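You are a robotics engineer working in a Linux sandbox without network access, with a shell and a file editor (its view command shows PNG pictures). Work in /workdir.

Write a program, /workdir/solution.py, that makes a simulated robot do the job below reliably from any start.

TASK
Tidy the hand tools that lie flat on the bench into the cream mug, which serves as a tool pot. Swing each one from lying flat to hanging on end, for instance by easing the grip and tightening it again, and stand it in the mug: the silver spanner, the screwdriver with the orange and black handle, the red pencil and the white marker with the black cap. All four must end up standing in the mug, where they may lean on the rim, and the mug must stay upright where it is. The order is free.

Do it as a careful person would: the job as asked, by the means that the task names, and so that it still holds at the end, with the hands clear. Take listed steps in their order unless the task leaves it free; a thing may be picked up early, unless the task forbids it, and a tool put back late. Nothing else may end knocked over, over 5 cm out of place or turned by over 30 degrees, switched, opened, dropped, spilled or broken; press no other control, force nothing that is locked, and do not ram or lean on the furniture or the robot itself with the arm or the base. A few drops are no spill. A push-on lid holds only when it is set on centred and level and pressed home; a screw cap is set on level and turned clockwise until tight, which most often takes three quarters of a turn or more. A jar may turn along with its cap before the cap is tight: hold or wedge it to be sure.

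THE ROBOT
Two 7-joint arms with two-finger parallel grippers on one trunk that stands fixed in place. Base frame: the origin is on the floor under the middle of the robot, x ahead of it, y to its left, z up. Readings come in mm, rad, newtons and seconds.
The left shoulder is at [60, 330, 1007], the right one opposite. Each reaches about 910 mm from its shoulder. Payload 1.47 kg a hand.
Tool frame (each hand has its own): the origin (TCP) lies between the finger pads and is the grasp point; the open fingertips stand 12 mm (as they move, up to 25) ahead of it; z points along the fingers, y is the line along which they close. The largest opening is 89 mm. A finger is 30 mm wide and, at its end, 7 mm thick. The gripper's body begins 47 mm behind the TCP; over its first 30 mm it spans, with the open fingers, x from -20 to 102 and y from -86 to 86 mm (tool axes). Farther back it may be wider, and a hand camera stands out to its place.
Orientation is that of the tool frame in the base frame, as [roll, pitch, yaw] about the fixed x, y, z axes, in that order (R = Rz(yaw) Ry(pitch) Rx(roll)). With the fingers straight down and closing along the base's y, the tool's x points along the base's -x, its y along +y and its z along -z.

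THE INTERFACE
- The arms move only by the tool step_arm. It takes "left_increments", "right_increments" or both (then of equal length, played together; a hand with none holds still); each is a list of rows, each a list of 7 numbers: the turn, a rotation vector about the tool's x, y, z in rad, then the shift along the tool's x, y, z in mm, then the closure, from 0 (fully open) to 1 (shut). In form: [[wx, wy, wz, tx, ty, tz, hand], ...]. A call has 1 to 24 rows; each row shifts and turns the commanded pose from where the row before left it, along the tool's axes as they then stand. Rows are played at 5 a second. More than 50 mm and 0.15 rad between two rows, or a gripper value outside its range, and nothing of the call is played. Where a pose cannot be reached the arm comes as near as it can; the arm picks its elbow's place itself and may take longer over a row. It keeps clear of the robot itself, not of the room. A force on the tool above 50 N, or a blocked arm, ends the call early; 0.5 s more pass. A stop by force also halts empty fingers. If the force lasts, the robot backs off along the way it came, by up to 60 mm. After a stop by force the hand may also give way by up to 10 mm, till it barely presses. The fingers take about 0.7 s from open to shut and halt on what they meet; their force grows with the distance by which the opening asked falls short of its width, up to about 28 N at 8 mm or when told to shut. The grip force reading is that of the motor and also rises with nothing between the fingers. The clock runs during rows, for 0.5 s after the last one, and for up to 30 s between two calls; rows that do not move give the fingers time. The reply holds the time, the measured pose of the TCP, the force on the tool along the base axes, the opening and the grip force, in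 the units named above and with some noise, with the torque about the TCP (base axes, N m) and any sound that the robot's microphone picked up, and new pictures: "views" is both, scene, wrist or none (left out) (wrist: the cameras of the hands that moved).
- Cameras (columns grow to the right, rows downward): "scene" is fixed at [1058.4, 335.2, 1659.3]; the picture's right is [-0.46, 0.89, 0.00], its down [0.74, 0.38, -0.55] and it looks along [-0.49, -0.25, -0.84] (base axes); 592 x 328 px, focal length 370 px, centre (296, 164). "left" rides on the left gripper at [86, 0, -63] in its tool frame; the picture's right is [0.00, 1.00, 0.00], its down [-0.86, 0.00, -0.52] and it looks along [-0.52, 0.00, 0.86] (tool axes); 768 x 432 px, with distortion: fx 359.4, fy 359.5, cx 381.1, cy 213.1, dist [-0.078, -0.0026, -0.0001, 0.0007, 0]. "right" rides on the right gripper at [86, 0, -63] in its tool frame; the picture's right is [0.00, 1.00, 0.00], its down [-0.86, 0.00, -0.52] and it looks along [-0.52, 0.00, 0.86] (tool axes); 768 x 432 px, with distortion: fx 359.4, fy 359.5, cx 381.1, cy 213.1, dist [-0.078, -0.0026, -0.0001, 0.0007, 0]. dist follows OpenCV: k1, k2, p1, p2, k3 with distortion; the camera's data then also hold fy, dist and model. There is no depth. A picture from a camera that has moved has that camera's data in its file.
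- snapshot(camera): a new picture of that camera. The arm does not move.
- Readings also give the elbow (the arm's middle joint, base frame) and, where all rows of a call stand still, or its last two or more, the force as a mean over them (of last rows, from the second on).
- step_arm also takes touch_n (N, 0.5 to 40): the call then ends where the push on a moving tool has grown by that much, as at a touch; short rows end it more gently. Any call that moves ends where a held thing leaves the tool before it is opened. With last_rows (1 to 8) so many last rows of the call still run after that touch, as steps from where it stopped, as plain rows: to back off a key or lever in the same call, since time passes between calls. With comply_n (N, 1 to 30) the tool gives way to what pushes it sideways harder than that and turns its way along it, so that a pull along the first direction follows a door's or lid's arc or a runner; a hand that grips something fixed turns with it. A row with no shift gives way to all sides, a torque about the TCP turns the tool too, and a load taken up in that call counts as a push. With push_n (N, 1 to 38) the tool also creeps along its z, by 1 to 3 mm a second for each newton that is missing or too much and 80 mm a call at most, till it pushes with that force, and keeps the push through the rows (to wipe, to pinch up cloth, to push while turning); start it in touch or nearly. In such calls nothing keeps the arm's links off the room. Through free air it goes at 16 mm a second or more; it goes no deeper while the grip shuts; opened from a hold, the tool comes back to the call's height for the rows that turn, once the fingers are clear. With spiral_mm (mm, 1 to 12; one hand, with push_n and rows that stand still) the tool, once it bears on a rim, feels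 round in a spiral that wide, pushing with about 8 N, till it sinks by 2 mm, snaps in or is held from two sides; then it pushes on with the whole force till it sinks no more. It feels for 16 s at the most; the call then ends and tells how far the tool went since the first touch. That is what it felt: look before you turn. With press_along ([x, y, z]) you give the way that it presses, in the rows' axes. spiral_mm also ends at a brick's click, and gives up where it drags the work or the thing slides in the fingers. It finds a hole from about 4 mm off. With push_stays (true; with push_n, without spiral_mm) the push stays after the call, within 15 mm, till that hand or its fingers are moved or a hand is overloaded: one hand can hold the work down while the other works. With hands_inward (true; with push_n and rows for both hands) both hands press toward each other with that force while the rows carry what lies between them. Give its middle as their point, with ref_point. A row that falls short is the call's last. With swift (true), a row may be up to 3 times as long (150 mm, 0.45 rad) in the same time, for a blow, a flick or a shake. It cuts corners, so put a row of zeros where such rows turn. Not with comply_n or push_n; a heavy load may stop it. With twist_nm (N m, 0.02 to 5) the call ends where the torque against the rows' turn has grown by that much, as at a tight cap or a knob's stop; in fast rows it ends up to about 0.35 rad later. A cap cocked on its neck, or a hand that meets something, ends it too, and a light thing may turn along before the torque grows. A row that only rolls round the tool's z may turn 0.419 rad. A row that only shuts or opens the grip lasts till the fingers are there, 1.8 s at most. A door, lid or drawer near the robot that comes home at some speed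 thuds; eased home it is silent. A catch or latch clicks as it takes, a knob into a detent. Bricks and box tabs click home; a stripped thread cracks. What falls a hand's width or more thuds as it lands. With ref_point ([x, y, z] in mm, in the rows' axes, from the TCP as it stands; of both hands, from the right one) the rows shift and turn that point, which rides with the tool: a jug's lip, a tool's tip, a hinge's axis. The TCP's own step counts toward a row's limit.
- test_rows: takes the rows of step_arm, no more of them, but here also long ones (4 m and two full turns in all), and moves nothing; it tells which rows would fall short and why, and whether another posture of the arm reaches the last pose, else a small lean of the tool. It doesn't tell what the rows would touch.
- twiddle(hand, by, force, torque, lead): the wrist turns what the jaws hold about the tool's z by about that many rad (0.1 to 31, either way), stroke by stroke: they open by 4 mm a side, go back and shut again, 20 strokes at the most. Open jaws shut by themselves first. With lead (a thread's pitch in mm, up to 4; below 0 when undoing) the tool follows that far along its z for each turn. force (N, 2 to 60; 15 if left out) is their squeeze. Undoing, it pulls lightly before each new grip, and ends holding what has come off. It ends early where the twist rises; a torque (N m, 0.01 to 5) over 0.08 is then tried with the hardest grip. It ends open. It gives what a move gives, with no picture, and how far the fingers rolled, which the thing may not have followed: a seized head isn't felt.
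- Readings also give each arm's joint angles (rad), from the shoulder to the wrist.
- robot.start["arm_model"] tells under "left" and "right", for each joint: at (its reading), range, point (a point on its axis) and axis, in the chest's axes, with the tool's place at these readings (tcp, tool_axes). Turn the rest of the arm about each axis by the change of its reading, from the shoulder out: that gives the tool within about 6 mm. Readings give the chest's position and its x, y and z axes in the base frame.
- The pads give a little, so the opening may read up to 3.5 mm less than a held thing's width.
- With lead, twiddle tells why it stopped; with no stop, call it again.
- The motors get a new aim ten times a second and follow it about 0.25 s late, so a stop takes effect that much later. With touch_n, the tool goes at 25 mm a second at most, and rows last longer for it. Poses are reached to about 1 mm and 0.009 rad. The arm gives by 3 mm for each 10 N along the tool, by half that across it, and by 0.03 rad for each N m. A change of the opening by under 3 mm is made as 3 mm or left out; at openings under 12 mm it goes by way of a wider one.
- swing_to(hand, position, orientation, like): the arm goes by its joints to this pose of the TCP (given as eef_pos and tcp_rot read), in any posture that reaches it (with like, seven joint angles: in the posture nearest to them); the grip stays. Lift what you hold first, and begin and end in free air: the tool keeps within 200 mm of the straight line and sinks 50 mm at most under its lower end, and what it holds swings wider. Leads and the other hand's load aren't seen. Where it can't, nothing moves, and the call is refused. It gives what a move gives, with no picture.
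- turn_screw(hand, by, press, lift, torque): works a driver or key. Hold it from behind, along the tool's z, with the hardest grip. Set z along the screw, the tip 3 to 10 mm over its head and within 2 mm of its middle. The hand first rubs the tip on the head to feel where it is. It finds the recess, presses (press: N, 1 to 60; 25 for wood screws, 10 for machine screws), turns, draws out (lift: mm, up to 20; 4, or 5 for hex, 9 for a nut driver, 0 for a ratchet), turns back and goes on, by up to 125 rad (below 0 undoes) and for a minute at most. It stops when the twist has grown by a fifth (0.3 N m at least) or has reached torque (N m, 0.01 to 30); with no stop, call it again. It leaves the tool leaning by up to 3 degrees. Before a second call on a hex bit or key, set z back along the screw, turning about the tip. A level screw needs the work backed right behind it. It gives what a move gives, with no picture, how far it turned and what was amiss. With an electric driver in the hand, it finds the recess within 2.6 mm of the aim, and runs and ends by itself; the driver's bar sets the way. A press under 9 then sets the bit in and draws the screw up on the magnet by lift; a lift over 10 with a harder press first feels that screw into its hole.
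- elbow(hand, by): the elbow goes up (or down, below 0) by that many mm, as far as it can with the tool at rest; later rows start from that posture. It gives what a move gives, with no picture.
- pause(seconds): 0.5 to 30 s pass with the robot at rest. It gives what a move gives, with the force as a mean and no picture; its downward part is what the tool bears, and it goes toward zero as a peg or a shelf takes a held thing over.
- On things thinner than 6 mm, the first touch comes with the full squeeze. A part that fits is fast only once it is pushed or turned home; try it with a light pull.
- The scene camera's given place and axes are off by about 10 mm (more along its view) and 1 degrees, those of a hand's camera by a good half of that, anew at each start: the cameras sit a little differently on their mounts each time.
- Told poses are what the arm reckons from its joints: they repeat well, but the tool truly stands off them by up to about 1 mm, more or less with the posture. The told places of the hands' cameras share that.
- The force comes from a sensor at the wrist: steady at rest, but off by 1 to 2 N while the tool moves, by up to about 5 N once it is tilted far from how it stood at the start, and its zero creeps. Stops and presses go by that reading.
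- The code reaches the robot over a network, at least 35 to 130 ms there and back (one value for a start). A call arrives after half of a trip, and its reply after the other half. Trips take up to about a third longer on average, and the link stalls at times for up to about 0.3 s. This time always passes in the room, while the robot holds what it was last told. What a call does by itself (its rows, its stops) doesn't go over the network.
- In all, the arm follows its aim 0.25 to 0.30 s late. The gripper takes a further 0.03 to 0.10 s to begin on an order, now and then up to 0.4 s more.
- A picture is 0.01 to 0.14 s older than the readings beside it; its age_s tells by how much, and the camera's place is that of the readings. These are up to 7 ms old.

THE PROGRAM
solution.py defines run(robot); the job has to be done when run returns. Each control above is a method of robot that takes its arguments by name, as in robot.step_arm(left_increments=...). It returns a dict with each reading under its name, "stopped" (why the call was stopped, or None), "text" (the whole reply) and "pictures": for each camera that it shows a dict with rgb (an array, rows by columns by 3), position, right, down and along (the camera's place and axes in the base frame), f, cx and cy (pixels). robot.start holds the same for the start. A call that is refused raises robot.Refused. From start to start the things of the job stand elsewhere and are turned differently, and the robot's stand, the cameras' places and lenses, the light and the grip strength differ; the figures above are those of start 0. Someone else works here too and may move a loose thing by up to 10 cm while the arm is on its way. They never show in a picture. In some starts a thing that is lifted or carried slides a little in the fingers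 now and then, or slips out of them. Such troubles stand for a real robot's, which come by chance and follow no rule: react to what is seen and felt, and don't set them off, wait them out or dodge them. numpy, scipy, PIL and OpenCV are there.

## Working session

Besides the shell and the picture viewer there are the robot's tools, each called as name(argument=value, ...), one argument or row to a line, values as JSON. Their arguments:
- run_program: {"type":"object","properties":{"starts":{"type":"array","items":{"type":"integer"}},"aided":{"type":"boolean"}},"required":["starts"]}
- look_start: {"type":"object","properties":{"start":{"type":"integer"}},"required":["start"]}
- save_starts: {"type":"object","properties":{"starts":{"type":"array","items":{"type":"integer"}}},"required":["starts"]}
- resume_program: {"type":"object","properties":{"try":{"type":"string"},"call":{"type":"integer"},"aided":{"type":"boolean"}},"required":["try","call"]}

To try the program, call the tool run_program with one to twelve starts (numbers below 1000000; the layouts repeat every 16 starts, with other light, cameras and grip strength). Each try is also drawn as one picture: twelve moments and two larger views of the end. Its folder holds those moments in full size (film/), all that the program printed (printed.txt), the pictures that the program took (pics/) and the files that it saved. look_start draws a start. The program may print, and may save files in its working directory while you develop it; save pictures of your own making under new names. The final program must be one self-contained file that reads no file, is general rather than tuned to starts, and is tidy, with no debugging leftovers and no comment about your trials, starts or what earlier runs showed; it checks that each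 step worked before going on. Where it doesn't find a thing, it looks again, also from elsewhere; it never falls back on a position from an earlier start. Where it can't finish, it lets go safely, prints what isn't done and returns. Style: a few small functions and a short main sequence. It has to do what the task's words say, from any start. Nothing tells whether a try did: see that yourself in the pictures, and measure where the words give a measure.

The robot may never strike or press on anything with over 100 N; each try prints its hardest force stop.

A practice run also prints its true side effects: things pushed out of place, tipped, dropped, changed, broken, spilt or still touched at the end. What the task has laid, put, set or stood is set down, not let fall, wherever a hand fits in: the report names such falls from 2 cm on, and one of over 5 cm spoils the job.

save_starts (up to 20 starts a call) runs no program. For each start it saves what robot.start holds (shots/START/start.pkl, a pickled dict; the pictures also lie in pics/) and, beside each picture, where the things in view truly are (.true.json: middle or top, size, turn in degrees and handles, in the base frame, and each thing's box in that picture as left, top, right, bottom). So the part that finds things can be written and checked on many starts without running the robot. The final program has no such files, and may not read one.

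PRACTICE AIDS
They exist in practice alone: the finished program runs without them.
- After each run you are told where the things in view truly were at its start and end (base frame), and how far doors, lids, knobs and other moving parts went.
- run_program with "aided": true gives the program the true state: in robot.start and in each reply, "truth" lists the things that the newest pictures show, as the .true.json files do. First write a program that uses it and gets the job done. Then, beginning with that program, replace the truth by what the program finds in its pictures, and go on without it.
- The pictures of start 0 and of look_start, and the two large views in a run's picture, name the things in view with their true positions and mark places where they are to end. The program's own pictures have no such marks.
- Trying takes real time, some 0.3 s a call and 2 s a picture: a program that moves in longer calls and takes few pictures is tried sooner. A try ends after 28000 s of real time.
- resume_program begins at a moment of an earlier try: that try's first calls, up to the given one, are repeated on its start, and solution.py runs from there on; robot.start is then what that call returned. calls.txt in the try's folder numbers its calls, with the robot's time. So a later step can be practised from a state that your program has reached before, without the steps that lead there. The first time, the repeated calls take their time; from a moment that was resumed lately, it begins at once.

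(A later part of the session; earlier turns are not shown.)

run_program(
  starts=[3,12,14,16,17,18,19,20,21,22,23,24],
  aided=true,
)

```text
start 3: the program ran to its end; ended at 295 s after 162 calls; force stops 0; side effects: none; picture: runs/012_start3/film.png
truly, at the start (base frame, mm): spanner middle [408.0, 231.0, 754.0], turned 41.0 degrees; mug middle [511.0, 23.0, 797.0], turned -51.0 degrees; cross screwdriver middle [404.0, -171.0, 765.0], turned -84.0 degrees; pencil middle [566.0, 359.0, 754.0], turned -96.0 degrees; whiteboard marker middle [527.0, -276.0, 759.0], turned -90.0 degrees; black marker cap middle [470.0, -276.0, 759.0], turned -90.0 degrees; short printed finger link middle [675.0, 205.0, 754.0], turned -114.0 degrees; thumb nut middle [650.0, 60.0, 764.0], turned -63.0 degrees
truly, at the end (base frame, mm): spanner middle [491.0, 68.0, 843.0], turned -80.0 degrees; mug middle [511.0, 23.0, 797.0], turned -51.0 degrees; cross screwdriver middle [494.0, 20.0, 858.0], turned -97.0 degrees; pencil middle [478.0, 16.0, 838.0], turned -79.0 degrees; whiteboard marker middle [518.0, 47.0, 834.0], turned 42.0 degrees; parts scale tare button middle [639.0, -415.0, 769.0], slid to -0.0 (shut 0.0, open 2.0); home key middle [647.0, 454.0, 778.0], slid to -0.0 (shut 0.0, open 2.0); tilt down key middle [647.0, 482.0, 778.0], slid to -0.0 (shut 0.0, open 2.0); elbow down key middle [647.0, 510.0, 778.0], slid to -0.0 (shut 0.0, open 2.0); shutter key middle [681.0, 454.0, 778.0], slid to -0.0 (shut 0.0, open 2.0); black marker cap middle [517.0, 48.0, 777.0], turned 42.0 degrees
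truly, parts that move: parts scale tare button slides from 0 (shut) to 2 (open) mm: -0 at the start, -0 to -0 on the way, -0 at the end; home key slides from 0 (shut) to 2 (open) mm: -0 at the start, -0 to -0 on the way, -0 at the end; shutter key slides from 0 (shut) to 2 (open) mm: -0 at the start, -0 to -0 on the way, -0 at the end; tilt down key slides from 0 (shut) to 2 (open) mm: -0 at the start, -0 to -0 on the way, -0 at the end; tilt up key slides from 0 (shut) to 2 (open) mm: -0 at the start, -0 to -0 on the way, -0 at the end; elbow down key slides from 0 (shut) to 2 (open) mm: -0 at the start, -0 to -0 on the way, -0 at the end; elbow up key slides from 0 (shut) to 2 (open) mm: -0 at the start, -0 to -0 on the way, -0 at the end; lift down key slides from 0 (shut) to 2 (open) mm: -0 at the start, -0 to -0 on the way, -0 at the end
All four tools stand in the mug.

start 12: the program ran to its end; ended at 375 s after 199 calls; force stops 0; side effects: none; picture: runs/012_start12/film.png
truly, at the start (base frame, mm): spanner middle [487.0, 394.0, 754.0], turned 102.0 degrees; mug middle [618.0, 51.0, 797.0], turned 14.0 degrees; cross screwdriver middle [540.0, -150.0, 765.0], turned -90.0 degrees; pencil middle [664.0, 419.0, 754.0], turned 108.0 degrees; whiteboard marker middle [627.0, -176.0, 759.0], turned -90.0 degrees; black marker cap middle [570.0, -175.0, 759.0], turned -90.0 degrees
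truly, at the end (base frame, mm): spanner middle [594.0, 79.0, 843.0], turned -79.0 degrees; mug middle [618.0, 51.0, 797.0], turned 14.0 degrees; cross screwdriver middle [594.0, 33.0, 858.0], turned -100.0 degrees; pencil middle [576.0, 31.0, 837.0], turned 93.0 degrees; whiteboard marker middle [619.0, 56.0, 834.0], turned 40.0 degrees
truly, parts that move: home key slides from 0 (shut) to 2 (open) mm: -0 at the start, -0 to -0 on the way, -0 at the end; shutter key slides from 0 (shut) to 2 (open) mm: -0 at the start, -0 to -0 on the way, -0 at the end; tilt down key slides from 0 (shut) to 2 (open) mm: -0 at the start, -0 to -0 on the way, -0 at the end; tilt up key slides from 0 (shut) to 2 (open) mm: -0 at the start, -0 to -0 on the way, -0 at the end; elbow down key slides from 0 (shut) to 2 (open) mm: -0 at the start, -0 to -0 on the way, -0 at the end; camera head turns from 0 (shut) to 40 (open) degrees: 0 at the start, 0 to 0 on the way, 0 at the end; tight bore of the green idler wheel slides from 0 (shut) to 5 (open) mm: 0 at the start, 0 to 0 on the way, 0 at the end; parts scale tare button slides from 0 (shut) to 2 (open) mm: -0 at the start, -0 to -0 on the way, -0 at the end
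spanner: it has slipped
All four tools stand in the mug.

start 14: the program ran to its end; ended at 517 s after 289 calls; force stops 0; side effects: none; picture: runs/012_start14/film.png
truly, at the start (base frame, mm): spanner middle [556.0, 321.0, 754.0], turned -76.0 degrees; mug middle [662.0, 52.0, 797.0], turned -80.0 degrees; cross screwdriver middle [590.0, -150.0, 765.0], turned -90.0 degrees; pencil middle [690.0, 430.0, 754.0], turned -131.0 degrees; whiteboard marker middle [677.0, -176.0, 759.0], turned -90.0 degrees
truly, at the end (base frame, mm): spanner middle [650.0, 101.0, 843.0], turned -74.0 degrees; mug middle [662.0, 52.0, 797.0], turned -80.0 degrees; cross screwdriver middle [651.0, 54.0, 858.0], turned -104.0 degrees; pencil middle [634.0, 54.0, 836.0], turned 89.0 degrees; whiteboard marker middle [677.0, 80.0, 834.0], turned 36.0 degrees
truly, parts that move: home key slides from 0 (shut) to 2 (open) mm: -0 at the start, -0 to -0 on the way, -0 at the end; shutter key slides from 0 (shut) to 2 (open) mm: -0 at the start, -0 to -0 on the way, -0 at the end; tilt down key slides from 0 (shut) to 2 (open) mm: -0 at the start, -0 to -0 on the way, -0 at the end; tilt up key slides from 0 (shut) to 2 (open) mm: -0 at the start, -0 to -0 on the way, -0 at the end; elbow down key slides from 0 (shut) to 2 (open) mm: -0 at the start, -0 to -0 on the way, -0 at the end; parts scale tare button slides from 0 (shut) to 2 (open) mm: -0 at the start, -0 to -0 on the way, -0 at the end; tight bore of the green idler wheel slides from 0 (shut) to 5 (open) mm: 0 at the start, 0 to 0 on the way, 0 at the end; lens focus ring turns from 0 (shut) to 120 (open) degrees: 0 at the start, 0 to 0 on the way, 0 at the end
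spanner: it has slipped
spanner: it has slipped
spanner: it has slipped
spanner: the fingers did not close on it
All four tools stand in the mug.

start 16: the program ran to its end; ended at 328 s after 171 calls; force stops 0; side effects: none; picture: runs/012_start16/film.png
truly, at the start (base frame, mm): spanner middle [638.0, 392.0, 754.0], turned -88.0 degrees; mug middle [688.0, 95.0, 797.0], turned 77.0 degrees; cross screwdriver middle [612.0, -47.0, 765.0], turned -16.0 degrees; pencil middle [747.0, 392.0, 754.0], turned -89.0 degrees; whiteboard marker middle [677.0, -176.0, 759.0], turned -90.0 degrees; black marker cap middle [620.0, -175.0, 759.0], turned -90.0 degrees
truly, at the end (base frame, mm): spanner middle [673.0, 109.0, 843.0], turned -69.0 degrees; mug middle [688.0, 95.0, 797.0], turned 77.0 degrees; cross screwdriver middle [676.0, 61.0, 858.0], turned -105.0 degrees; pencil middle [656.0, 63.0, 842.0], turned -102.0 degrees; whiteboard marker middle [701.0, 86.0, 834.0], turned 39.0 degrees
truly, parts that move: home key slides from 0 (shut) to 2 (open) mm: -0 at the start, -0 to -0 on the way, -0 at the end; shutter key slides from 0 (shut) to 2 (open) mm: -0 at the start, -0 to -0 on the way, -0 at the end; tilt down key slides from 0 (shut) to 2 (open) mm: -0 at the start, -0 to -0 on the way, -0 at the end; tilt up key slides from 0 (shut) to 2 (open) mm: -0 at the start, -0 to -0 on the way, -0 at the end; elbow down key slides from 0 (shut) to 2 (open) mm: -0 at the start, -0 to -0 on the way, -0 at the end; parts scale tare button slides from 0 (shut) to 2 (open) mm: -0 at the start, -0 to -0 on the way, -0 at the end; tight bore of the green idler wheel slides from 0 (shut) to 5 (open) mm: 0 at the start, 0 to 0 on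 the way, 0 at the end; lens focus ring turns from 0 (shut) to 120 (open) degrees: 0 at the start, 0 to 0 on the way, 0 at the end
All four tools stand in the mug.

start 17: the program ran to its end; ended at 414 s after 229 calls; force stops 0; side effects: none; picture: runs/012_start17/film.png
truly, at the start (base frame, mm): spanner middle [656.0, 217.0, 754.0], turned 166.0 degrees; mug middle [672.0, 90.0, 797.0], turned 116.0 degrees; cross screwdriver middle [590.0, -200.0, 765.0], turned -90.0 degrees; pencil middle [731.0, 406.0, 754.0], turned -136.0 degrees; whiteboard marker middle [677.0, -226.0, 759.0], turned -90.0 degrees; black marker cap middle [620.0, -226.0, 759.0], turned -90.0 degrees
truly, at the end (base frame, mm): spanner middle [674.0, 106.0, 843.0], turned -71.0 degrees; mug middle [672.0, 90.0, 797.0], turned 116.0 degrees; cross screwdriver middle [677.0, 56.0, 858.0], turned -101.0 degrees; pencil middle [661.0, 55.0, 834.0], turned -85.0 degrees; whiteboard marker middle [700.0, 82.0, 834.0], turned 38.0 degrees
truly, parts that move: home key slides from 0 (shut) to 2 (open) mm: -0 at the start, -0 to -0 on the way, -0 at the end; tilt down key slides from 0 (shut) to 2 (open) mm: -0 at the start, -0 to -0 on the way, -0 at the end; shutter key slides from 0 (shut) to 2 (open) mm: -0 at the start, -0 to -0 on the way, -0 at the end; elbow down key slides from 0 (shut) to 2 (open) mm: -0 at the start, -0 to -0 on the way, -0 at the end; tilt up key slides from 0 (shut) to 2 (open) mm: -0 at the start, -0 to -0 on the way, -0 at the end; elbow up key slides from 0 (shut) to 2 (open) mm: -0 at the start, -0 to -0 on the way, -0 at the end; lift down key slides from 0 (shut) to 2 (open) mm: -0 at the start, -0 to -0 on the way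, -0 at the end; tight bore of the green idler wheel slides from 0 (shut) to 5 (open) mm: 0 at the start, 0 to 0 on the way, 0 at the end
spanner: it has slipped
spanner: it has slipped
All four tools stand in the mug.

start 18: the program ran to its end; ended at 407 s after 218 calls; force stops 0; side effects: none; picture: runs/012_start18/film.png
truly, at the start (base frame, mm): spanner middle [560.0, 150.0, 754.0], turned -98.0 degrees; mug middle [684.0, 54.0, 797.0], turned 159.0 degrees; cross screwdriver middle [587.0, -146.0, 765.0], turned 165.0 degrees; pencil middle [658.0, 294.0, 754.0], turned -118.0 degrees; whiteboard marker middle [677.0, -226.0, 759.0], turned -90.0 degrees
truly, at the end (base frame, mm): spanner middle [689.0, 78.0, 843.0], turned -77.0 degrees; mug middle [684.0, 54.0, 797.0], turned 159.0 degrees; cross screwdriver middle [694.0, 31.0, 858.0], turned -106.0 degrees; pencil middle [677.0, 30.0, 837.0], turned -85.0 degrees; whiteboard marker middle [719.0, 56.0, 834.0], turned 40.0 degrees
truly, parts that move: home key slides from 0 (shut) to 2 (open) mm: -0 at the start, -0 to -0 on the way, -0 at the end; tilt down key slides from 0 (shut) to 2 (open) mm: -0 at the start, -0 to -0 on the way, -0 at the end; shutter key slides from 0 (shut) to 2 (open) mm: -0 at the start, -0 to -0 on the way, -0 at the end; elbow down key slides from 0 (shut) to 2 (open) mm: -0 at the start, -0 to -0 on the way, -0 at the end; tilt up key slides from 0 (shut) to 2 (open) mm: -0 at the start, -0 to -0 on the way, -0 at the end; elbow up key slides from 0 (shut) to 2 (open) mm: -0 at the start, -0 to -0 on the way, -0 at the end; lift down key slides from 0 (shut) to 2 (open) mm: -0 at the start, -0 to -0 on the way, -0 at the end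; tight bore of the green idler wheel slides from 0 (shut) to 5 (open) mm: 0 at the start, 0 to 0 on the way, 0 at the end
screwdriver: the fingers did not close on it
spanner: it has slipped
All four tools stand in the mug.

start 19: the program ran to its end; ended at 302 s after 160 calls; force stops 0; side effects: none; picture: runs/012_start19/film.png
truly, at the start (base frame, mm): spanner middle [408.0, 231.0, 754.0], turned 41.0 degrees; mug middle [511.0, 23.0, 797.0], turned -51.0 degrees; cross screwdriver middle [404.0, -171.0, 765.0], turned -84.0 degrees; pencil middle [566.0, 359.0, 754.0], turned -96.0 degrees; whiteboard marker middle [527.0, -276.0, 759.0], turned -90.0 degrees; black marker cap middle [470.0, -276.0, 759.0], turned -90.0 degrees
truly, at the end (base frame, mm): spanner middle [493.0, 68.0, 843.0], turned -75.0 degrees; mug middle [511.0, 23.0, 797.0], turned -51.0 degrees; cross screwdriver middle [495.0, 20.0, 858.0], turned -92.0 degrees; pencil middle [478.0, 20.0, 835.0], turned -90.0 degrees; whiteboard marker middle [518.0, 44.0, 834.0], turned 57.0 degrees; parts scale tare button middle [639.0, -415.0, 769.0], slid to -0.0 (shut 0.0, open 2.0); home key middle [647.0, 454.0, 778.0], slid to -0.0 (shut 0.0, open 2.0); tilt down key middle [647.0, 482.0, 778.0], slid to -0.0 (shut 0.0, open 2.0); elbow down key middle [647.0, 510.0, 778.0], slid to -0.0 (shut 0.0, open 2.0); shutter key middle [681.0, 454.0, 778.0], slid to -0.0 (shut 0.0, open 2.0); black marker cap middle [517.0, 45.0, 777.0], turned 57.0 degrees
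truly, parts that move: parts scale tare button slides from 0 (shut) to 2 (open) mm: -0 at the start, -0 to -0 on the way, -0 at the end; home key slides from 0 (shut) to 2 (open) mm: -0 at the start, -0 to -0 on the way, -0 at the end; shutter key slides from 0 (shut) to 2 (open) mm: -0 at the start, -0 to -0 on the way, -0 at the end; tilt down key slides from 0 (shut) to 2 (open) mm: -0 at the start, -0 to -0 on the way, -0 at the end; tilt up key slides from 0 (shut) to 2 (open) mm: -0 at the start, -0 to -0 on the way, -0 at the end; elbow down key slides from 0 (shut) to 2 (open) mm: -0 at the start, -0 to -0 on the way, -0 at the end; elbow up key slides from 0 (shut) to 2 (open) mm: -0 at the start, -0 to -0 on the way, -0 at the end; lift down key slides from 0 (shut) to 2 (open) mm: -0 at the start, -0 to -0 on the way, -0 at the end
All four tools stand in the mug.

start 20: the program ran to its end; ended at 484 s after 269 calls; force stops 0; side effects: none; picture: runs/012_start20/film.png
truly, at the start (base frame, mm): spanner middle [624.0, 231.0, 754.0], turned 167.0 degrees; mug middle [697.0, 7.0, 797.0], turned -92.0 degrees; cross screwdriver middle [541.0, -219.0, 765.0], turned -90.0 degrees; pencil middle [685.0, 395.0, 754.0], turned -67.0 degrees; whiteboard marker middle [677.0, -226.0, 759.0], turned -90.0 degrees
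truly, at the end (base frame, mm): spanner middle [686.0, 56.0, 844.0], turned -81.0 degrees; mug middle [697.0, 7.0, 797.0], turned -92.0 degrees; cross screwdriver middle [689.0, 11.0, 858.0], turned -90.0 degrees; pencil middle [667.0, 19.0, 842.0], turned -119.0 degrees; whiteboard marker middle [714.0, 35.0, 834.0], turned 38.0 degrees
truly, parts that move: home key slides from 0 (shut) to 2 (open) mm: -0 at the start, -0 to -0 on the way, -0 at the end; tilt down key slides from 0 (shut) to 2 (open) mm: -0 at the start, -0 to -0 on the way, -0 at the end; shutter key slides from 0 (shut) to 2 (open) mm: -0 at the start, -0 to -0 on the way, -0 at the end; elbow down key slides from 0 (shut) to 2 (open) mm: -0 at the start, -0 to -0 on the way, -0 at the end; tilt up key slides from 0 (shut) to 2 (open) mm: -0 at the start, -0 to -0 on the way, -0 at the end; elbow up key slides from 0 (shut) to 2 (open) mm: -0 at the start, -0 to -0 on the way, -0 at the end; lift down key slides from 0 (shut) to 2 (open) mm: -0 at the start, -0 to -0 on the way, -0 at the end; tight bore of the green idler wheel slides from 0 (shut) to 5 (open) mm: 0 at the start, 0 to 0 on the way, 0 at the end
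screwdriver: it has slipped
pencil: it has slipped
spanner: it has slipped
All four tools stand in the mug.

start 21: the program ran to its end; ended at 317 s after 159 calls; force stops 0; side effects: none; picture: runs/012_start21/film.png
truly, at the start (base frame, mm): spanner middle [531.0, 200.0, 754.0], turned -100.0 degrees; mug middle [699.0, 43.0, 797.0], turned 96.0 degrees; cross screwdriver middle [641.0, -196.0, 765.0], turned 163.0 degrees; pencil middle [674.0, 230.0, 754.0], turned 59.0 degrees; whiteboard marker middle [677.0, -276.0, 759.0], turned -90.0 degrees; black marker cap middle [620.0, -276.0, 759.0], turned -90.0 degrees
truly, at the end (base frame, mm): spanner middle [693.0, 56.0, 843.0], turned -77.0 degrees; mug middle [699.0, 43.0, 797.0], turned 96.0 degrees; cross screwdriver middle [695.0, 8.0, 858.0], turned -110.0 degrees; pencil middle [677.0, 7.0, 836.0], turned 94.0 degrees; whiteboard marker middle [718.0, 32.0, 834.0], turned 39.0 degrees
truly, parts that move: home key slides from 0 (shut) to 2 (open) mm: -0 at the start, -0 to -0 on the way, -0 at the end; tilt down key slides from 0 (shut) to 2 (open) mm: -0 at the start, -0 to -0 on the way, -0 at the end; shutter key slides from 0 (shut) to 2 (open) mm: -0 at the start, -0 to -0 on the way, -0 at the end; elbow down key slides from 0 (shut) to 2 (open) mm: -0 at the start, -0 to -0 on the way, -0 at the end; tilt up key slides from 0 (shut) to 2 (open) mm: -0 at the start, -0 to -0 on the way, -0 at the end; lift down key slides from 0 (shut) to 2 (open) mm: -0 at the start, -0 to -0 on the way, -0 at the end; elbow up key slides from 0 (shut) to 2 (open) mm: -0 at the start, -0 to -0 on the way, -0 at the end; lens focus ring turns from 0 (shut) to 120 (open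) degrees: 0 at the start, 0 to 0 on the way, 0 at the end
All four tools stand in the mug.

start 22: the program ran to its end; ended at 325 s after 163 calls; force stops 0; side effects: none; picture: runs/012_start22/film.png
truly, at the start (base frame, mm): spanner middle [480.0, 260.0, 754.0], turned -98.0 degrees; mug middle [627.0, 141.0, 797.0], turned -16.0 degrees; cross screwdriver middle [516.0, -100.0, 765.0], turned -138.0 degrees; pencil middle [648.0, 279.0, 754.0], turned -153.0 degrees; whiteboard marker middle [627.0, -226.0, 759.0], turned -90.0 degrees; black marker cap middle [570.0, -226.0, 759.0], turned -90.0 degrees
truly, at the end (base frame, mm): spanner middle [600.0, 177.0, 842.0], turned -59.0 degrees; mug middle [627.0, 141.0, 797.0], turned -16.0 degrees; cross screwdriver middle [603.0, 130.0, 858.0], turned -98.0 degrees; pencil middle [585.0, 131.0, 835.0], turned 85.0 degrees; whiteboard marker middle [631.0, 153.0, 834.0], turned 52.0 degrees; black marker cap middle [630.0, 154.0, 777.0], turned 52.0 degrees
truly, parts that move: home key slides from 0 (shut) to 2 (open) mm: -0 at the start, -0 to -0 on the way, -0 at the end; shutter key slides from 0 (shut) to 2 (open) mm: -0 at the start, -0 to -0 on the way, -0 at the end; tilt down key slides from 0 (shut) to 2 (open) mm: -0 at the start, -0 to -0 on the way, -0 at the end; tilt up key slides from 0 (shut) to 2 (open) mm: -0 at the start, -0 to -0 on the way, -0 at the end; elbow down key slides from 0 (shut) to 2 (open) mm: -0 at the start, -0 to -0 on the way, -0 at the end; elbow up key slides from 0 (shut) to 2 (open) mm: -0 at the start, -0 to -0 on the way, -0 at the end; lens focus ring turns from 0 (shut) to 120 (open) degrees: 0 at the start, 0 to 0 on the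 way, 0 at the end; camera head turns from 0 (shut) to 40 (open) degrees: 0 at the start, 0 to 0 on the way, 0 at the end
All four tools stand in the mug.

start 23: the program ran to its end; ended at 472 s after 257 calls; force stops 0; side effects: none; picture: runs/012_start23/film.png
truly, at the start (base frame, mm): spanner middle [580.0, 155.0, 754.0], turned 82.0 degrees; mug middle [710.0, -84.0, 797.0], turned 14.0 degrees; cross screwdriver middle [602.0, -279.0, 765.0], turned 82.0 degrees; pencil middle [718.0, 229.0, 754.0], turned 173.0 degrees; whiteboard marker middle [727.0, -276.0, 759.0], turned -90.0 degrees
truly, at the end (base frame, mm): spanner middle [680.0, -58.0, 843.0], turned -78.0 degrees; mug middle [710.0, -84.0, 797.0], turned 14.0 degrees; cross screwdriver middle [678.0, -100.0, 858.0], turned -95.0 degrees; pencil middle [661.0, -88.0, 842.0], turned -111.0 degrees; whiteboard marker middle [709.0, -79.0, 813.0], turned 107.0 degrees
truly, parts that move: home key slides from 0 (shut) to 2 (open) mm: -0 at the start, -0 to -0 on the way, -0 at the end; tilt down key slides from 0 (shut) to 2 (open) mm: -0 at the start, -0 to -0 on the way, -0 at the end; shutter key slides from 0 (shut) to 2 (open) mm: -0 at the start, -0 to -0 on the way, -0 at the end; elbow down key slides from 0 (shut) to 2 (open) mm: -0 at the start, -0 to -0 on the way, -0 at the end; tilt up key slides from 0 (shut) to 2 (open) mm: -0 at the start, -0 to -0 on the way, -0 at the end; lift down key slides from 0 (shut) to 2 (open) mm: -0 at the start, -0 to -0 on the way, -0 at the end; elbow up key slides from 0 (shut) to 2 (open) mm: -0 at the start, -0 to -0 on the way, -0 at the end; pan right key slides from 0 (shut) to 2 (open) mm: -0 at the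 start, -0 to -0 on the way, -0 at the end
screwdriver: it is first moved to where the hand has room
screwdriver: it has slipped
All four tools stand in the mug.

start 24: the program ran to its end; ended at 365 s after 188 calls; force stops 0; side effects: none; picture: runs/012_start24/film.png
truly, at the start (base frame, mm): spanner middle [638.0, 290.0, 754.0], turned -82.0 degrees; mug middle [688.0, 15.0, 797.0], turned -21.0 degrees; cross screwdriver middle [550.0, -294.0, 765.0], turned 87.0 degrees; pencil middle [752.0, 264.0, 754.0], turned -64.0 degrees; whiteboard marker middle [677.0, -276.0, 759.0], turned -90.0 degrees; black marker cap middle [620.0, -276.0, 759.0], turned -90.0 degrees
truly, at the end (base frame, mm): spanner middle [663.0, 52.0, 843.0], turned -67.0 degrees; mug middle [688.0, 15.0, 797.0], turned -21.0 degrees; cross screwdriver middle [669.0, 6.0, 858.0], turned -109.0 degrees; pencil middle [652.0, 3.0, 833.0], turned 93.0 degrees; whiteboard marker middle [691.0, 32.0, 834.0], turned 34.0 degrees
truly, parts that move: home key slides from 0 (shut) to 2 (open) mm: -0 at the start, -0 to -0 on the way, -0 at the end; tilt down key slides from 0 (shut) to 2 (open) mm: -0 at the start, -0 to -0 on the way, -0 at the end; shutter key slides from 0 (shut) to 2 (open) mm: -0 at the start, -0 to -0 on the way, -0 at the end; elbow down key slides from 0 (shut) to 2 (open) mm: -0 at the start, -0 to -0 on the way, -0 at the end; tilt up key slides from 0 (shut) to 2 (open) mm: -0 at the start, -0 to -0 on the way, -0 at the end; lift down key slides from 0 (shut) to 2 (open) mm: -0 at the start, -0 to -0 on the way, -0 at the end; elbow up key slides from 0 (shut) to 2 (open) mm: -0 at the start, -0 to -0 on the way, -0 at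 the end; parts scale tare button slides from 0 (shut) to 2 (open) mm: -0 at the start, -0 to -0 on the way, -0 at the end
pencil: the fingers did not close on it
All four tools stand in the mug.
```

```bash
cd /workdir; ls; ls runs | tail -30; wc -l dev/core.py; cat dev/core.py | sed -n 1,330p
```

```text
dev
pics
runs
shots
solution.py
start0
tmp
008_start12
008_start13
008_start14
008_start15
008_start2
008_start3
008_start5
008_start7
008_start8
008_start9
009_start11
009_start12
009_start14
009_start3
009_start4
009_start7
010_start14
011_start14
012_start12
012_start14
012_start16
012_start17
012_start18
012_start19
012_start20
012_start21
012_start22
012_start23
012_start24
012_start3
893 dev/core.py
"""Stands the marker, the screwdriver, the pencil and the spanner in the mug.

Each tool is pinched near one end, swung from lying flat to hanging by pitching the wrist, and lowered into
a free part of the mug until its foot touches the bottom. The idle hand's camera watches the hanging tool
and the mug. Lengths are in mm and angles in rad, in the base frame.
"""
from dataclasses import dataclass, field, replace
from itertools import combinations, product

import cv2
import numpy as np
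from scipy.optimize import least_squares
from scipy.spatial.transform import Rotation

UP = np.array([0., 0., 1.])
RANDOM = np.random.default_rng(0)

BENCH = 750.                 # nominal height of the bench top; every descent is guarded by touch
TRAVEL = BENCH + 260         # from here up a hand clears all that stands in the mug
MUG_HEIGHT, MUG_FLOOR, MUG_INSIDE, MUG_OUTSIDE = 95, 7, 35, 39
FINGERTIP = 25               # how far the nearly shut fingers stand ahead of the TCP
CAMERA, SIGHT = np.array([86., 0., -63.]), np.array([-.517, 0., .856])
VANTAGES = (0, 0), (-90, -70), (40, 90)      # how far each further survey is shifted, ahead and outward
PARKED = [-.06, -.86, -.03, 2.52, .19, 1.02, -.45]      # joint angles, the same for both arms
WATCHING = [.75, -.15, .14, 2.5, -2.17, .79, 2.5]

# Boxes in (brightness, red over green, green over blue): logarithms, relative to the wood of the bench.
PAINTS = {name: np.float32(box) for name, box in {
    'steel': [(-1.0, -.40, -.70), (.9, -.13, -.17)],
    'chrome': [(-1.0, -.40, -.70), (.9, -.09, -.10)],
    'mirror': [(-1.3, -.40, -.70), (.9, .08, .15)],
    'white': [(-.45, -.40, -.70), (.9, -.14, -.22)],
    'cream': [(-.15, -.30, -.45), (.5, -.14, -.15)],
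    'black': [(-3., -.35, -.55), (-.7, .03, .03)],
    'orange': [(-.9, .14, -.10), (.1, .42, .30)],
    'red': [(-1.6, .30, -.55), (.2, 1.4, .40)],
    'pink': [(-.8, .05, -.50), (.3, .40, -.15)]}.items()}


class Setback(Exception):
    """A step did not work out."""


# ---------------------------------------------------------------- geometry

def norm(v):
    return np.linalg.norm(v, axis=-1)


def unit(v):
    return v / norm(v)[..., None]


def wrap(angle):
    return (angle + np.pi) % (2 * np.pi) - np.pi


def heading(angle):
    return np.stack([np.cos(angle), np.sin(angle), np.zeros_like(angle)], -1)


def bearing(v):
    return np.arctan2(v[..., 1], v[..., 0])


def at_height(points, z):
    return np.concatenate([points[..., :2], np.full_like(points[..., :1], z, float)], -1)


def attitude(yaw, tilt):
    """Axes of a hand whose camera side faces `yaw`; the fingers point down at tilt 0 and level at pi / 2."""
    x = heading(yaw) * np.cos(tilt) + UP * np.sin(tilt)
    z = heading(yaw) * np.sin(tilt) - UP * np.cos(tilt)
    return np.column_stack([x, np.cross(z, x), z])


def climb(score, seeds, step, finest):
    """Random search from the best seeds. The steps, and the slack of the probes, shrink as it goes."""
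    for shrink in np.geomspace(1, .08, 9):
        slack = finest + step[0] * shrink / 2
        values = np.concatenate([score(seeds[i:i + 2000], slack) for i in range(0, len(seeds), 2000)])
        best = seeds[np.argsort(-values)[:int(20 + 130 * shrink ** 2)]]
        seeds = np.repeat(best, 12, 0) + RANDOM.normal(size=(12 * len(best), len(step))) * step * shrink
        seeds[::12] = best
    return best[0], values.max()


# ---------------------------------------------------------------- pictures

def likeness(colour, box):
    """1 inside a paint's box, fading to 0 around it."""
    inside = np.minimum(colour - box[..., 0, :], box[..., 1, :] - colour) / np.float32([.25, .08, .1])
    return np.clip(1 + inside.min(-1), 0, 1)


def contrast(a, b):
    return np.tanh(norm((a - b) * np.float32([1.5, 3, 3])))


def agreement(probes):
    """Mean of the probes of several views, for each pose. Probes out of sight are nan and count little."""
    values = np.concatenate(probes, 1)
    return np.nansum(values, 1) / (.75 * np.isfinite(values).sum(1) + .25 * values.shape[1])


class View:
    """A hand camera's picture. `fix` is the shift and turn by which the camera sits off its told place."""

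    def __init__(self, picture, fix):
        self.picture = picture
        self.lens = np.array([[picture['f'], 0, picture['cx']], [0, picture['fy'], picture['cy']], [0, 0, 1]])
        self.bend = np.array(picture['dist'], float)
        self.mount(fix)
        rgb = cv2.GaussianBlur(picture['rgb'].astype('float32'), (0, 0), .6)
        warmth = rgb[..., 0] - rgb[..., 2]
        wood = np.median(rgb[warmth >= np.percentile(warmth, 75)], 0)
        r, g, b = cv2.split(np.log((rgb / wood + .06) / 1.06).astype('float32'))
        self.colour = np.dstack([(r + g + b) / 3, r - g, g - b])
        self.colour[280:, :265] = self.colour[280:, 497:] = np.nan      # the hand's own fingers

    def mount(self, fix):
        told = np.column_stack([self.picture[axis] for axis in ('right', 'down', 'along')])
        self.eye = self.picture['position'] + told @ fix[:3]
        self.axes = told @ Rotation.from_rotvec(fix[3:]).as_matrix()

    def project(self, points):
        x, y, z = np.moveaxis((points - self.eye) @ self.axes, -1, 0)
        x, y = x / np.maximum(z, 1), y / np.maximum(z, 1)
        k1, k2, p1, p2, k3 = self.bend
        r2 = np.minimum(x * x + y * y, 3)
        gain = 1 + r2 * (k1 + r2 * (k2 + r2 * k3)) + 2 * (p1 * y + p2 * x)
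        bent = np.stack([x * gain + p2 * r2, y * gain + p1 * r2], -1)
        return (bent * self.lens.diagonal()[:2] + self.lens[:2, 2]).astype('float32')

    def rays(self, pixels):
        flat = cv2.undistortPoints(np.array(pixels, float).reshape(-1, 1, 2), self.lens, self.bend)[:, 0]
        return unit(at_height(flat, 1) @ self.axes.T)

    def at(self, points):
        """The colours seen at a table of points."""
        return cv2.remap(self.colour, self.project(points), None, cv2.INTER_LINEAR, borderValue=(np.nan,) * 3)

    def blank(self, balls):
        """Takes these balls (x, y, z, radius) out of the picture."""
        for pixel, ball in zip(self.project(balls[:, :3]), balls):
            size = (ball[3] + 5) * self.lens[0, 0] / norm(ball[:3] - self.eye)
            cv2.circle(self.colour, (int(pixel[0]), int(pixel[1])), int(size), (np.nan,) * 3, -1)

    def streaks(self, paints, z, count):
        """Random points on long patches of these paints and the patches' headings, taken to lie at height z."""
        paint = np.nan_to_num(np.max([likeness(self.colour, PAINTS[name]) for name in paints], 0))
        gy, gx = np.gradient(cv2.GaussianBlur(paint, (0, 0), 1.5))
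        cos, sin = (cv2.GaussianBlur(m, (0, 0), 7).ravel() for m in (gx * gx - gy * gy, 2 * gx * gy))
        weight = (paint.ravel() * np.hypot(cos, sin)).astype(float) + 1e-12
        picks = RANDOM.choice(paint.size, count, p=weight / weight.sum())
        pixels = np.column_stack([picks % paint.shape[1], picks // paint.shape[1]])
        along = heading(np.arctan2(sin[picks], cos[picks]) / 2 + np.pi / 2)[:, :2]
        rays = self.rays(np.vstack([pixels, pixels + 3 * along]))
        points = self.eye + rays * (z - self.eye[2]) / np.minimum(rays[:, 2:], -.05)
        return points[:count], bearing(points[count:] - points[:count])


def common_points(first, second, patch=12, reach=48):
    """Pixels in two views that show the same spots, matched on maps of the bench top."""
    grid = at_height(np.dstack(np.meshgrid(np.arange(250, 1100), np.arange(-600, 700))), BENCH)
    maps = [view.at(grid)[..., 0] for view in (first, second)]
    shared = cv2.erode(np.isfinite(maps[0] + maps[1]).astype('uint8'), np.ones((2 * patch + 3,) * 2, 'uint8'))
    shared[:reach] = shared[-reach - 1:] = shared[:, :reach] = shared[:, -reach - 1:] = 0
    one, two = (cv2.GaussianBlur(np.nan_to_num(m), (0, 0), 1) for m in maps)
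    corners = cv2.goodFeaturesToTrack(one, 120, .01, 10, mask=shared, blockSize=9)
    pairs = []
    for u, v in [] if corners is None else corners[:, 0].astype(int):
        match = cv2.matchTemplate(two[v - reach:v + reach + 1, u - reach:u + reach + 1],
                                  one[v - patch:v + patch + 1, u - patch:u + patch + 1], cv2.TM_CCOEFF_NORMED)
        _, best, _, (i, j) = cv2.minMaxLoc(match)
        if best > .85 and 0 < min(i, j) and max(i, j) < len(match) - 1:
            fine = [(a - c) / (2 * (a - 2 * b + c) - 1e-9) for a, b, c in (match[j, i - 1:i + 2], match[j - 1:j + 2, i])]
            shift = at_height(np.array([i, j]) + fine + patch - reach, 0)
            pairs.append([first.project(grid[v, u]), second.project(grid[v, u] + shift)])
    return np.array(pairs)


def calibrate(views):
    """The fix of one camera under which its rays to the same spots meet, close above the bench."""
    matches = [(a, b, common_points(a, b)) for a, b in combinations(views, 2)]
    spread = np.array([6, 6, 15, .012, .012, .012])

    def misfit(x):
        for view in views:
            view.mount(x[:6] * spread)
        errors = [x * .7]
        for a, b, pixels in (match for match in matches if len(match[2])):
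            ray, other, base = a.rays(pixels[:, 0]), b.rays(pixels[:, 1]), b.eye - a.eye
            across = np.cross(ray, other)
            height = a.eye[2] + ray[:, 2] * (np.cross(base, other) * across).sum(1) / norm(across) ** 2
            errors += [unit(across) @ base / .5, (height - BENCH - 7 - 14 * x[6]) * norm(across) / 12]
        return np.concatenate(errors)

    x = np.zeros(7)
    for tolerance in (6, 1):
        x = least_squares(misfit, x, loss='cauchy', f_scale=tolerance).x
    misfit(x)
    return x[:6] * spread


# ---------------------------------------------------------------- the things

class Outline:
    """A rod of stretches (end, radius, paint), turned into pairs of probes across its sides and paint borders."""

    def __init__(self, thickness, *parts, borders=()):
        self.thickness, self.parts, self.length = thickness, parts, parts[-1][0]
        self.paints = sorted({part[2] for part in parts} - {None})
        probes = [(place, way, thickness / 2, False, paint) for place, way, paint in borders]
        chain = [(0, 0, 'air'), *parts, (0, 0, 'air')]
        for (start, _, before), (end, radius, paint), (_, _, after) in zip(chain, chain[1:], chain[2:]):
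            if paint:
                count = max(1, round((end - start) / 12))
                probes += [(start + (end - start) * (i + .5) / count, 0, radius, False, paint) for i in range(count)]
                probes += [(place, way, min(radius, thickness / 2), other == 'air', paint)
                           for place, way, other in ((start, -1, before), (end, 1, after)) if other != paint]
        self.place, self.way, self.radius, self.is_end = np.repeat([p[:4] for p in probes], 2, 0).T[..., None]
        self.box = np.repeat([PAINTS[p[4]] for p in probes], 2, 0)
        self.side = np.resize([-1, 1], self.place.shape)

    def radius_at(self, place):
        ends, radii, _ = zip(*self.parts)
        return np.array(radii)[np.searchsorted(ends[:-1], place)]

    def probes(self, eye, start, axis, slack):
        """For each pose (start, axis): the points just inside and just outside the edges, as the eye sees them."""
        axis = axis[:, None]
        side = unit(np.cross(axis, eye - start[:, None]))
        middle = start[:, None] + axis * self.place
        slant = (unit(eye - middle) * axis).sum(-1, keepdims=True)
        bulge = np.where(self.is_end * self.way * slant > 0, -.6, .8) * self.radius * abs(self.way)
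        middle = middle + np.cross(side, axis) * bulge
        along = axis * self.way * slack / np.sqrt(1.02 - slant ** 2)
        inner, outer = (np.where(self.way, .3 * self.radius, np.maximum(self.radius + d, 0)) for d in (-slack, slack))
        return middle - along + side * self.side * inner, middle + along + side * self.side * outer

    def painted(self, view, start, axis, slack):
        """How well each pair of probes finds its paint inside and something else outside."""
        inner, outer = map(view.at, self.probes(view.eye, start, axis, slack))
        inside = likeness(inner, self.box)
        edge = inside * (contrast(inner, outer) + np.maximum(inside - likeness(outer, self.box), 0)) / 2
        return np.minimum(edge[:, ::2], edge[:, 1::2])

    def appeared(self, before, view, start, axis, slack):
        """How well each pair of probes finds a change since `before` inside and none outside."""
        inner, outer = (contrast(before.at(p), view.at(p)) for p in self.probes(view.eye, start, axis, slack))
        edge = np.maximum(inner - outer, 0)
        return np.minimum(edge[:, ::2], edge[:, 1::2])


@dataclass(frozen=True)
class Grip:
    reach: float             # from the tool's foot to the fingers
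    flipped: bool = False    # the outline's far end is the foot
    pivot: float = 0.        # turn of the tool against the hand's x, about the closing line
    depth: float = 0.        # from the TCP to the tool's axis
    cost: float = 0.
    makeshift: bool = False  # good only for moving the tool clear of things

    def pose(self, place, axes):
        """Foot and axis of the tool, for this pose of the hand."""
        (x, _, z), cos, sin = axes.T, np.cos(self.pivot), np.sin(self.pivot)
        up = cos * x + sin * z
        return place + self.depth * (cos * z - sin * x) - self.reach * up, up

    def agrees(self, other, within):
        """Whether both grips put the foot at about the same place, and the tool at about the same slant."""
        (foot, up), (other_foot, other_up) = (grip.pose(0, np.eye(3)) for grip in (self, other))
        across, along = norm(np.cross(other_foot - foot, up)), abs((other_foot - foot) @ up)
        return max(across, .7 * along, 35 * norm(other_up - up)) < within


@dataclass(frozen=True, eq=False)
class Tool:
    name: str
    outline: Outline
    grips: tuple
    slot: tuple              # where its foot had best stand, from the mug's middle
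    lean: tuple              # how far it is then leant over at the height of the rim
    upright: Outline = None  # its looks on end, where bare steel mirrors the bench

    def ends(self, foot, up, flipped):
        """Start and axis of the outline, from foot and axis of the tool; also the other way round."""
        return (foot + up * self.outline.length, -up) if flipped else (foot, up)

    def held(self, grip, place, axes):
        """Start and axis of the outline in a hand that has this pose."""
        return self.ends(*grip.pose(place, axes), grip.flipped)

    def makeshift_grips(self):
        return tuple(Grip((.5 + off) * self.outline.length, flipped, pivot, 0., 110 + 50 * abs(pivot) + 200 * off ** 2, True)
                     for off, flipped, pivot in product((0, -.2, .2, -.38, .38), (False, True), (0, -.45, .45)))

    def width_at(self, grip):
        place = self.outline.length - grip.reach if grip.flipped else grip.reach
        return 2 * self.outline.radius_at([place - 10, place + 10]).max()

    def balls(self, start, axis):
        places = np.linspace(3, self.outline.length - 3, 24)
        return np.column_stack([start + axis * places[:, None], self.outline.radius_at(places)])


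TOOLS = (
    Tool('marker', Outline(18, (42, 9.3, 'black'), (50, 8.5, 'white'), (58.5, 8.5, 'black'), (136.5, 8.5, 'white')),
         (Grip(123), Grip(123, True, cost=12)), slot=(21, 8), lean=(0, 0)),
    Tool('screwdriver', Outline(31, (16, 13, None), (60, 15.7, 'black'), (81, 13.8, 'black'), (107, 12.3, 'orange'),
                                (192, 3, 'chrome'), (205.5, 2.8, None)),
         (Grip(129, pivot=-.2), Grip(145, pivot=-.2, cost=20)), slot=(-2, -13), lean=(-1, -4),
         upright=Outline(31, (18, 14, 'orange'), (60, 16.5, 'black'), (81, 14, 'black'), (107, 12, 'orange'),
                         (192, 3, 'mirror'), (205.5, 2.8, 'black'))),
    Tool('pencil', Outline(8, (15, 2, None), (153, 3.7, 'red'), (166, 3.7, 'steel'), (175, 3.5, 'pink')),
         (Grip(147), Grip(147, True), Grip(125, cost=15), Grip(125, True, cost=15)), slot=(-22, 6), lean=(-7, -11)),
    Tool('spanner', Outline(8, (4, 12, None), (7, 13, 'steel'), (10, 14, 'steel'), (14, 14.5, 'steel'),
                            (18, 14, 'steel'), (22, 12.5, 'steel'), (45, 7.5, 'steel'), (160, 6, 'steel'),
                            (165, 9.8, 'steel'), (170, 10.2, 'steel'), (176, 7, 'steel'),
                            borders=[(16, -1, 'steel'), (158.5, 1, 'steel'), (172.5, -1, 'steel')]),
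         (Grip(126), Grip(112, True, cost=30)), slot=(-4, 20), lean=(-2, 8),
         upright=Outline(8, (8, 5, 'mirror'), (20, 6, 'mirror'), (154, 3.7, 'mirror'), (162, 7, 'steel'),
                         (169, 7.5, 'steel'), (176, 7, 'steel'))))
MUG_HANDLE = Outline(12, (28, 6.5, 'cream'))


def find_lying(tool, views):
    """Start and axis of a tool that lies on the bench, and how well it matches."""
    outline, z = tool.outline, BENCH + tool.outline.thickness / 2
```

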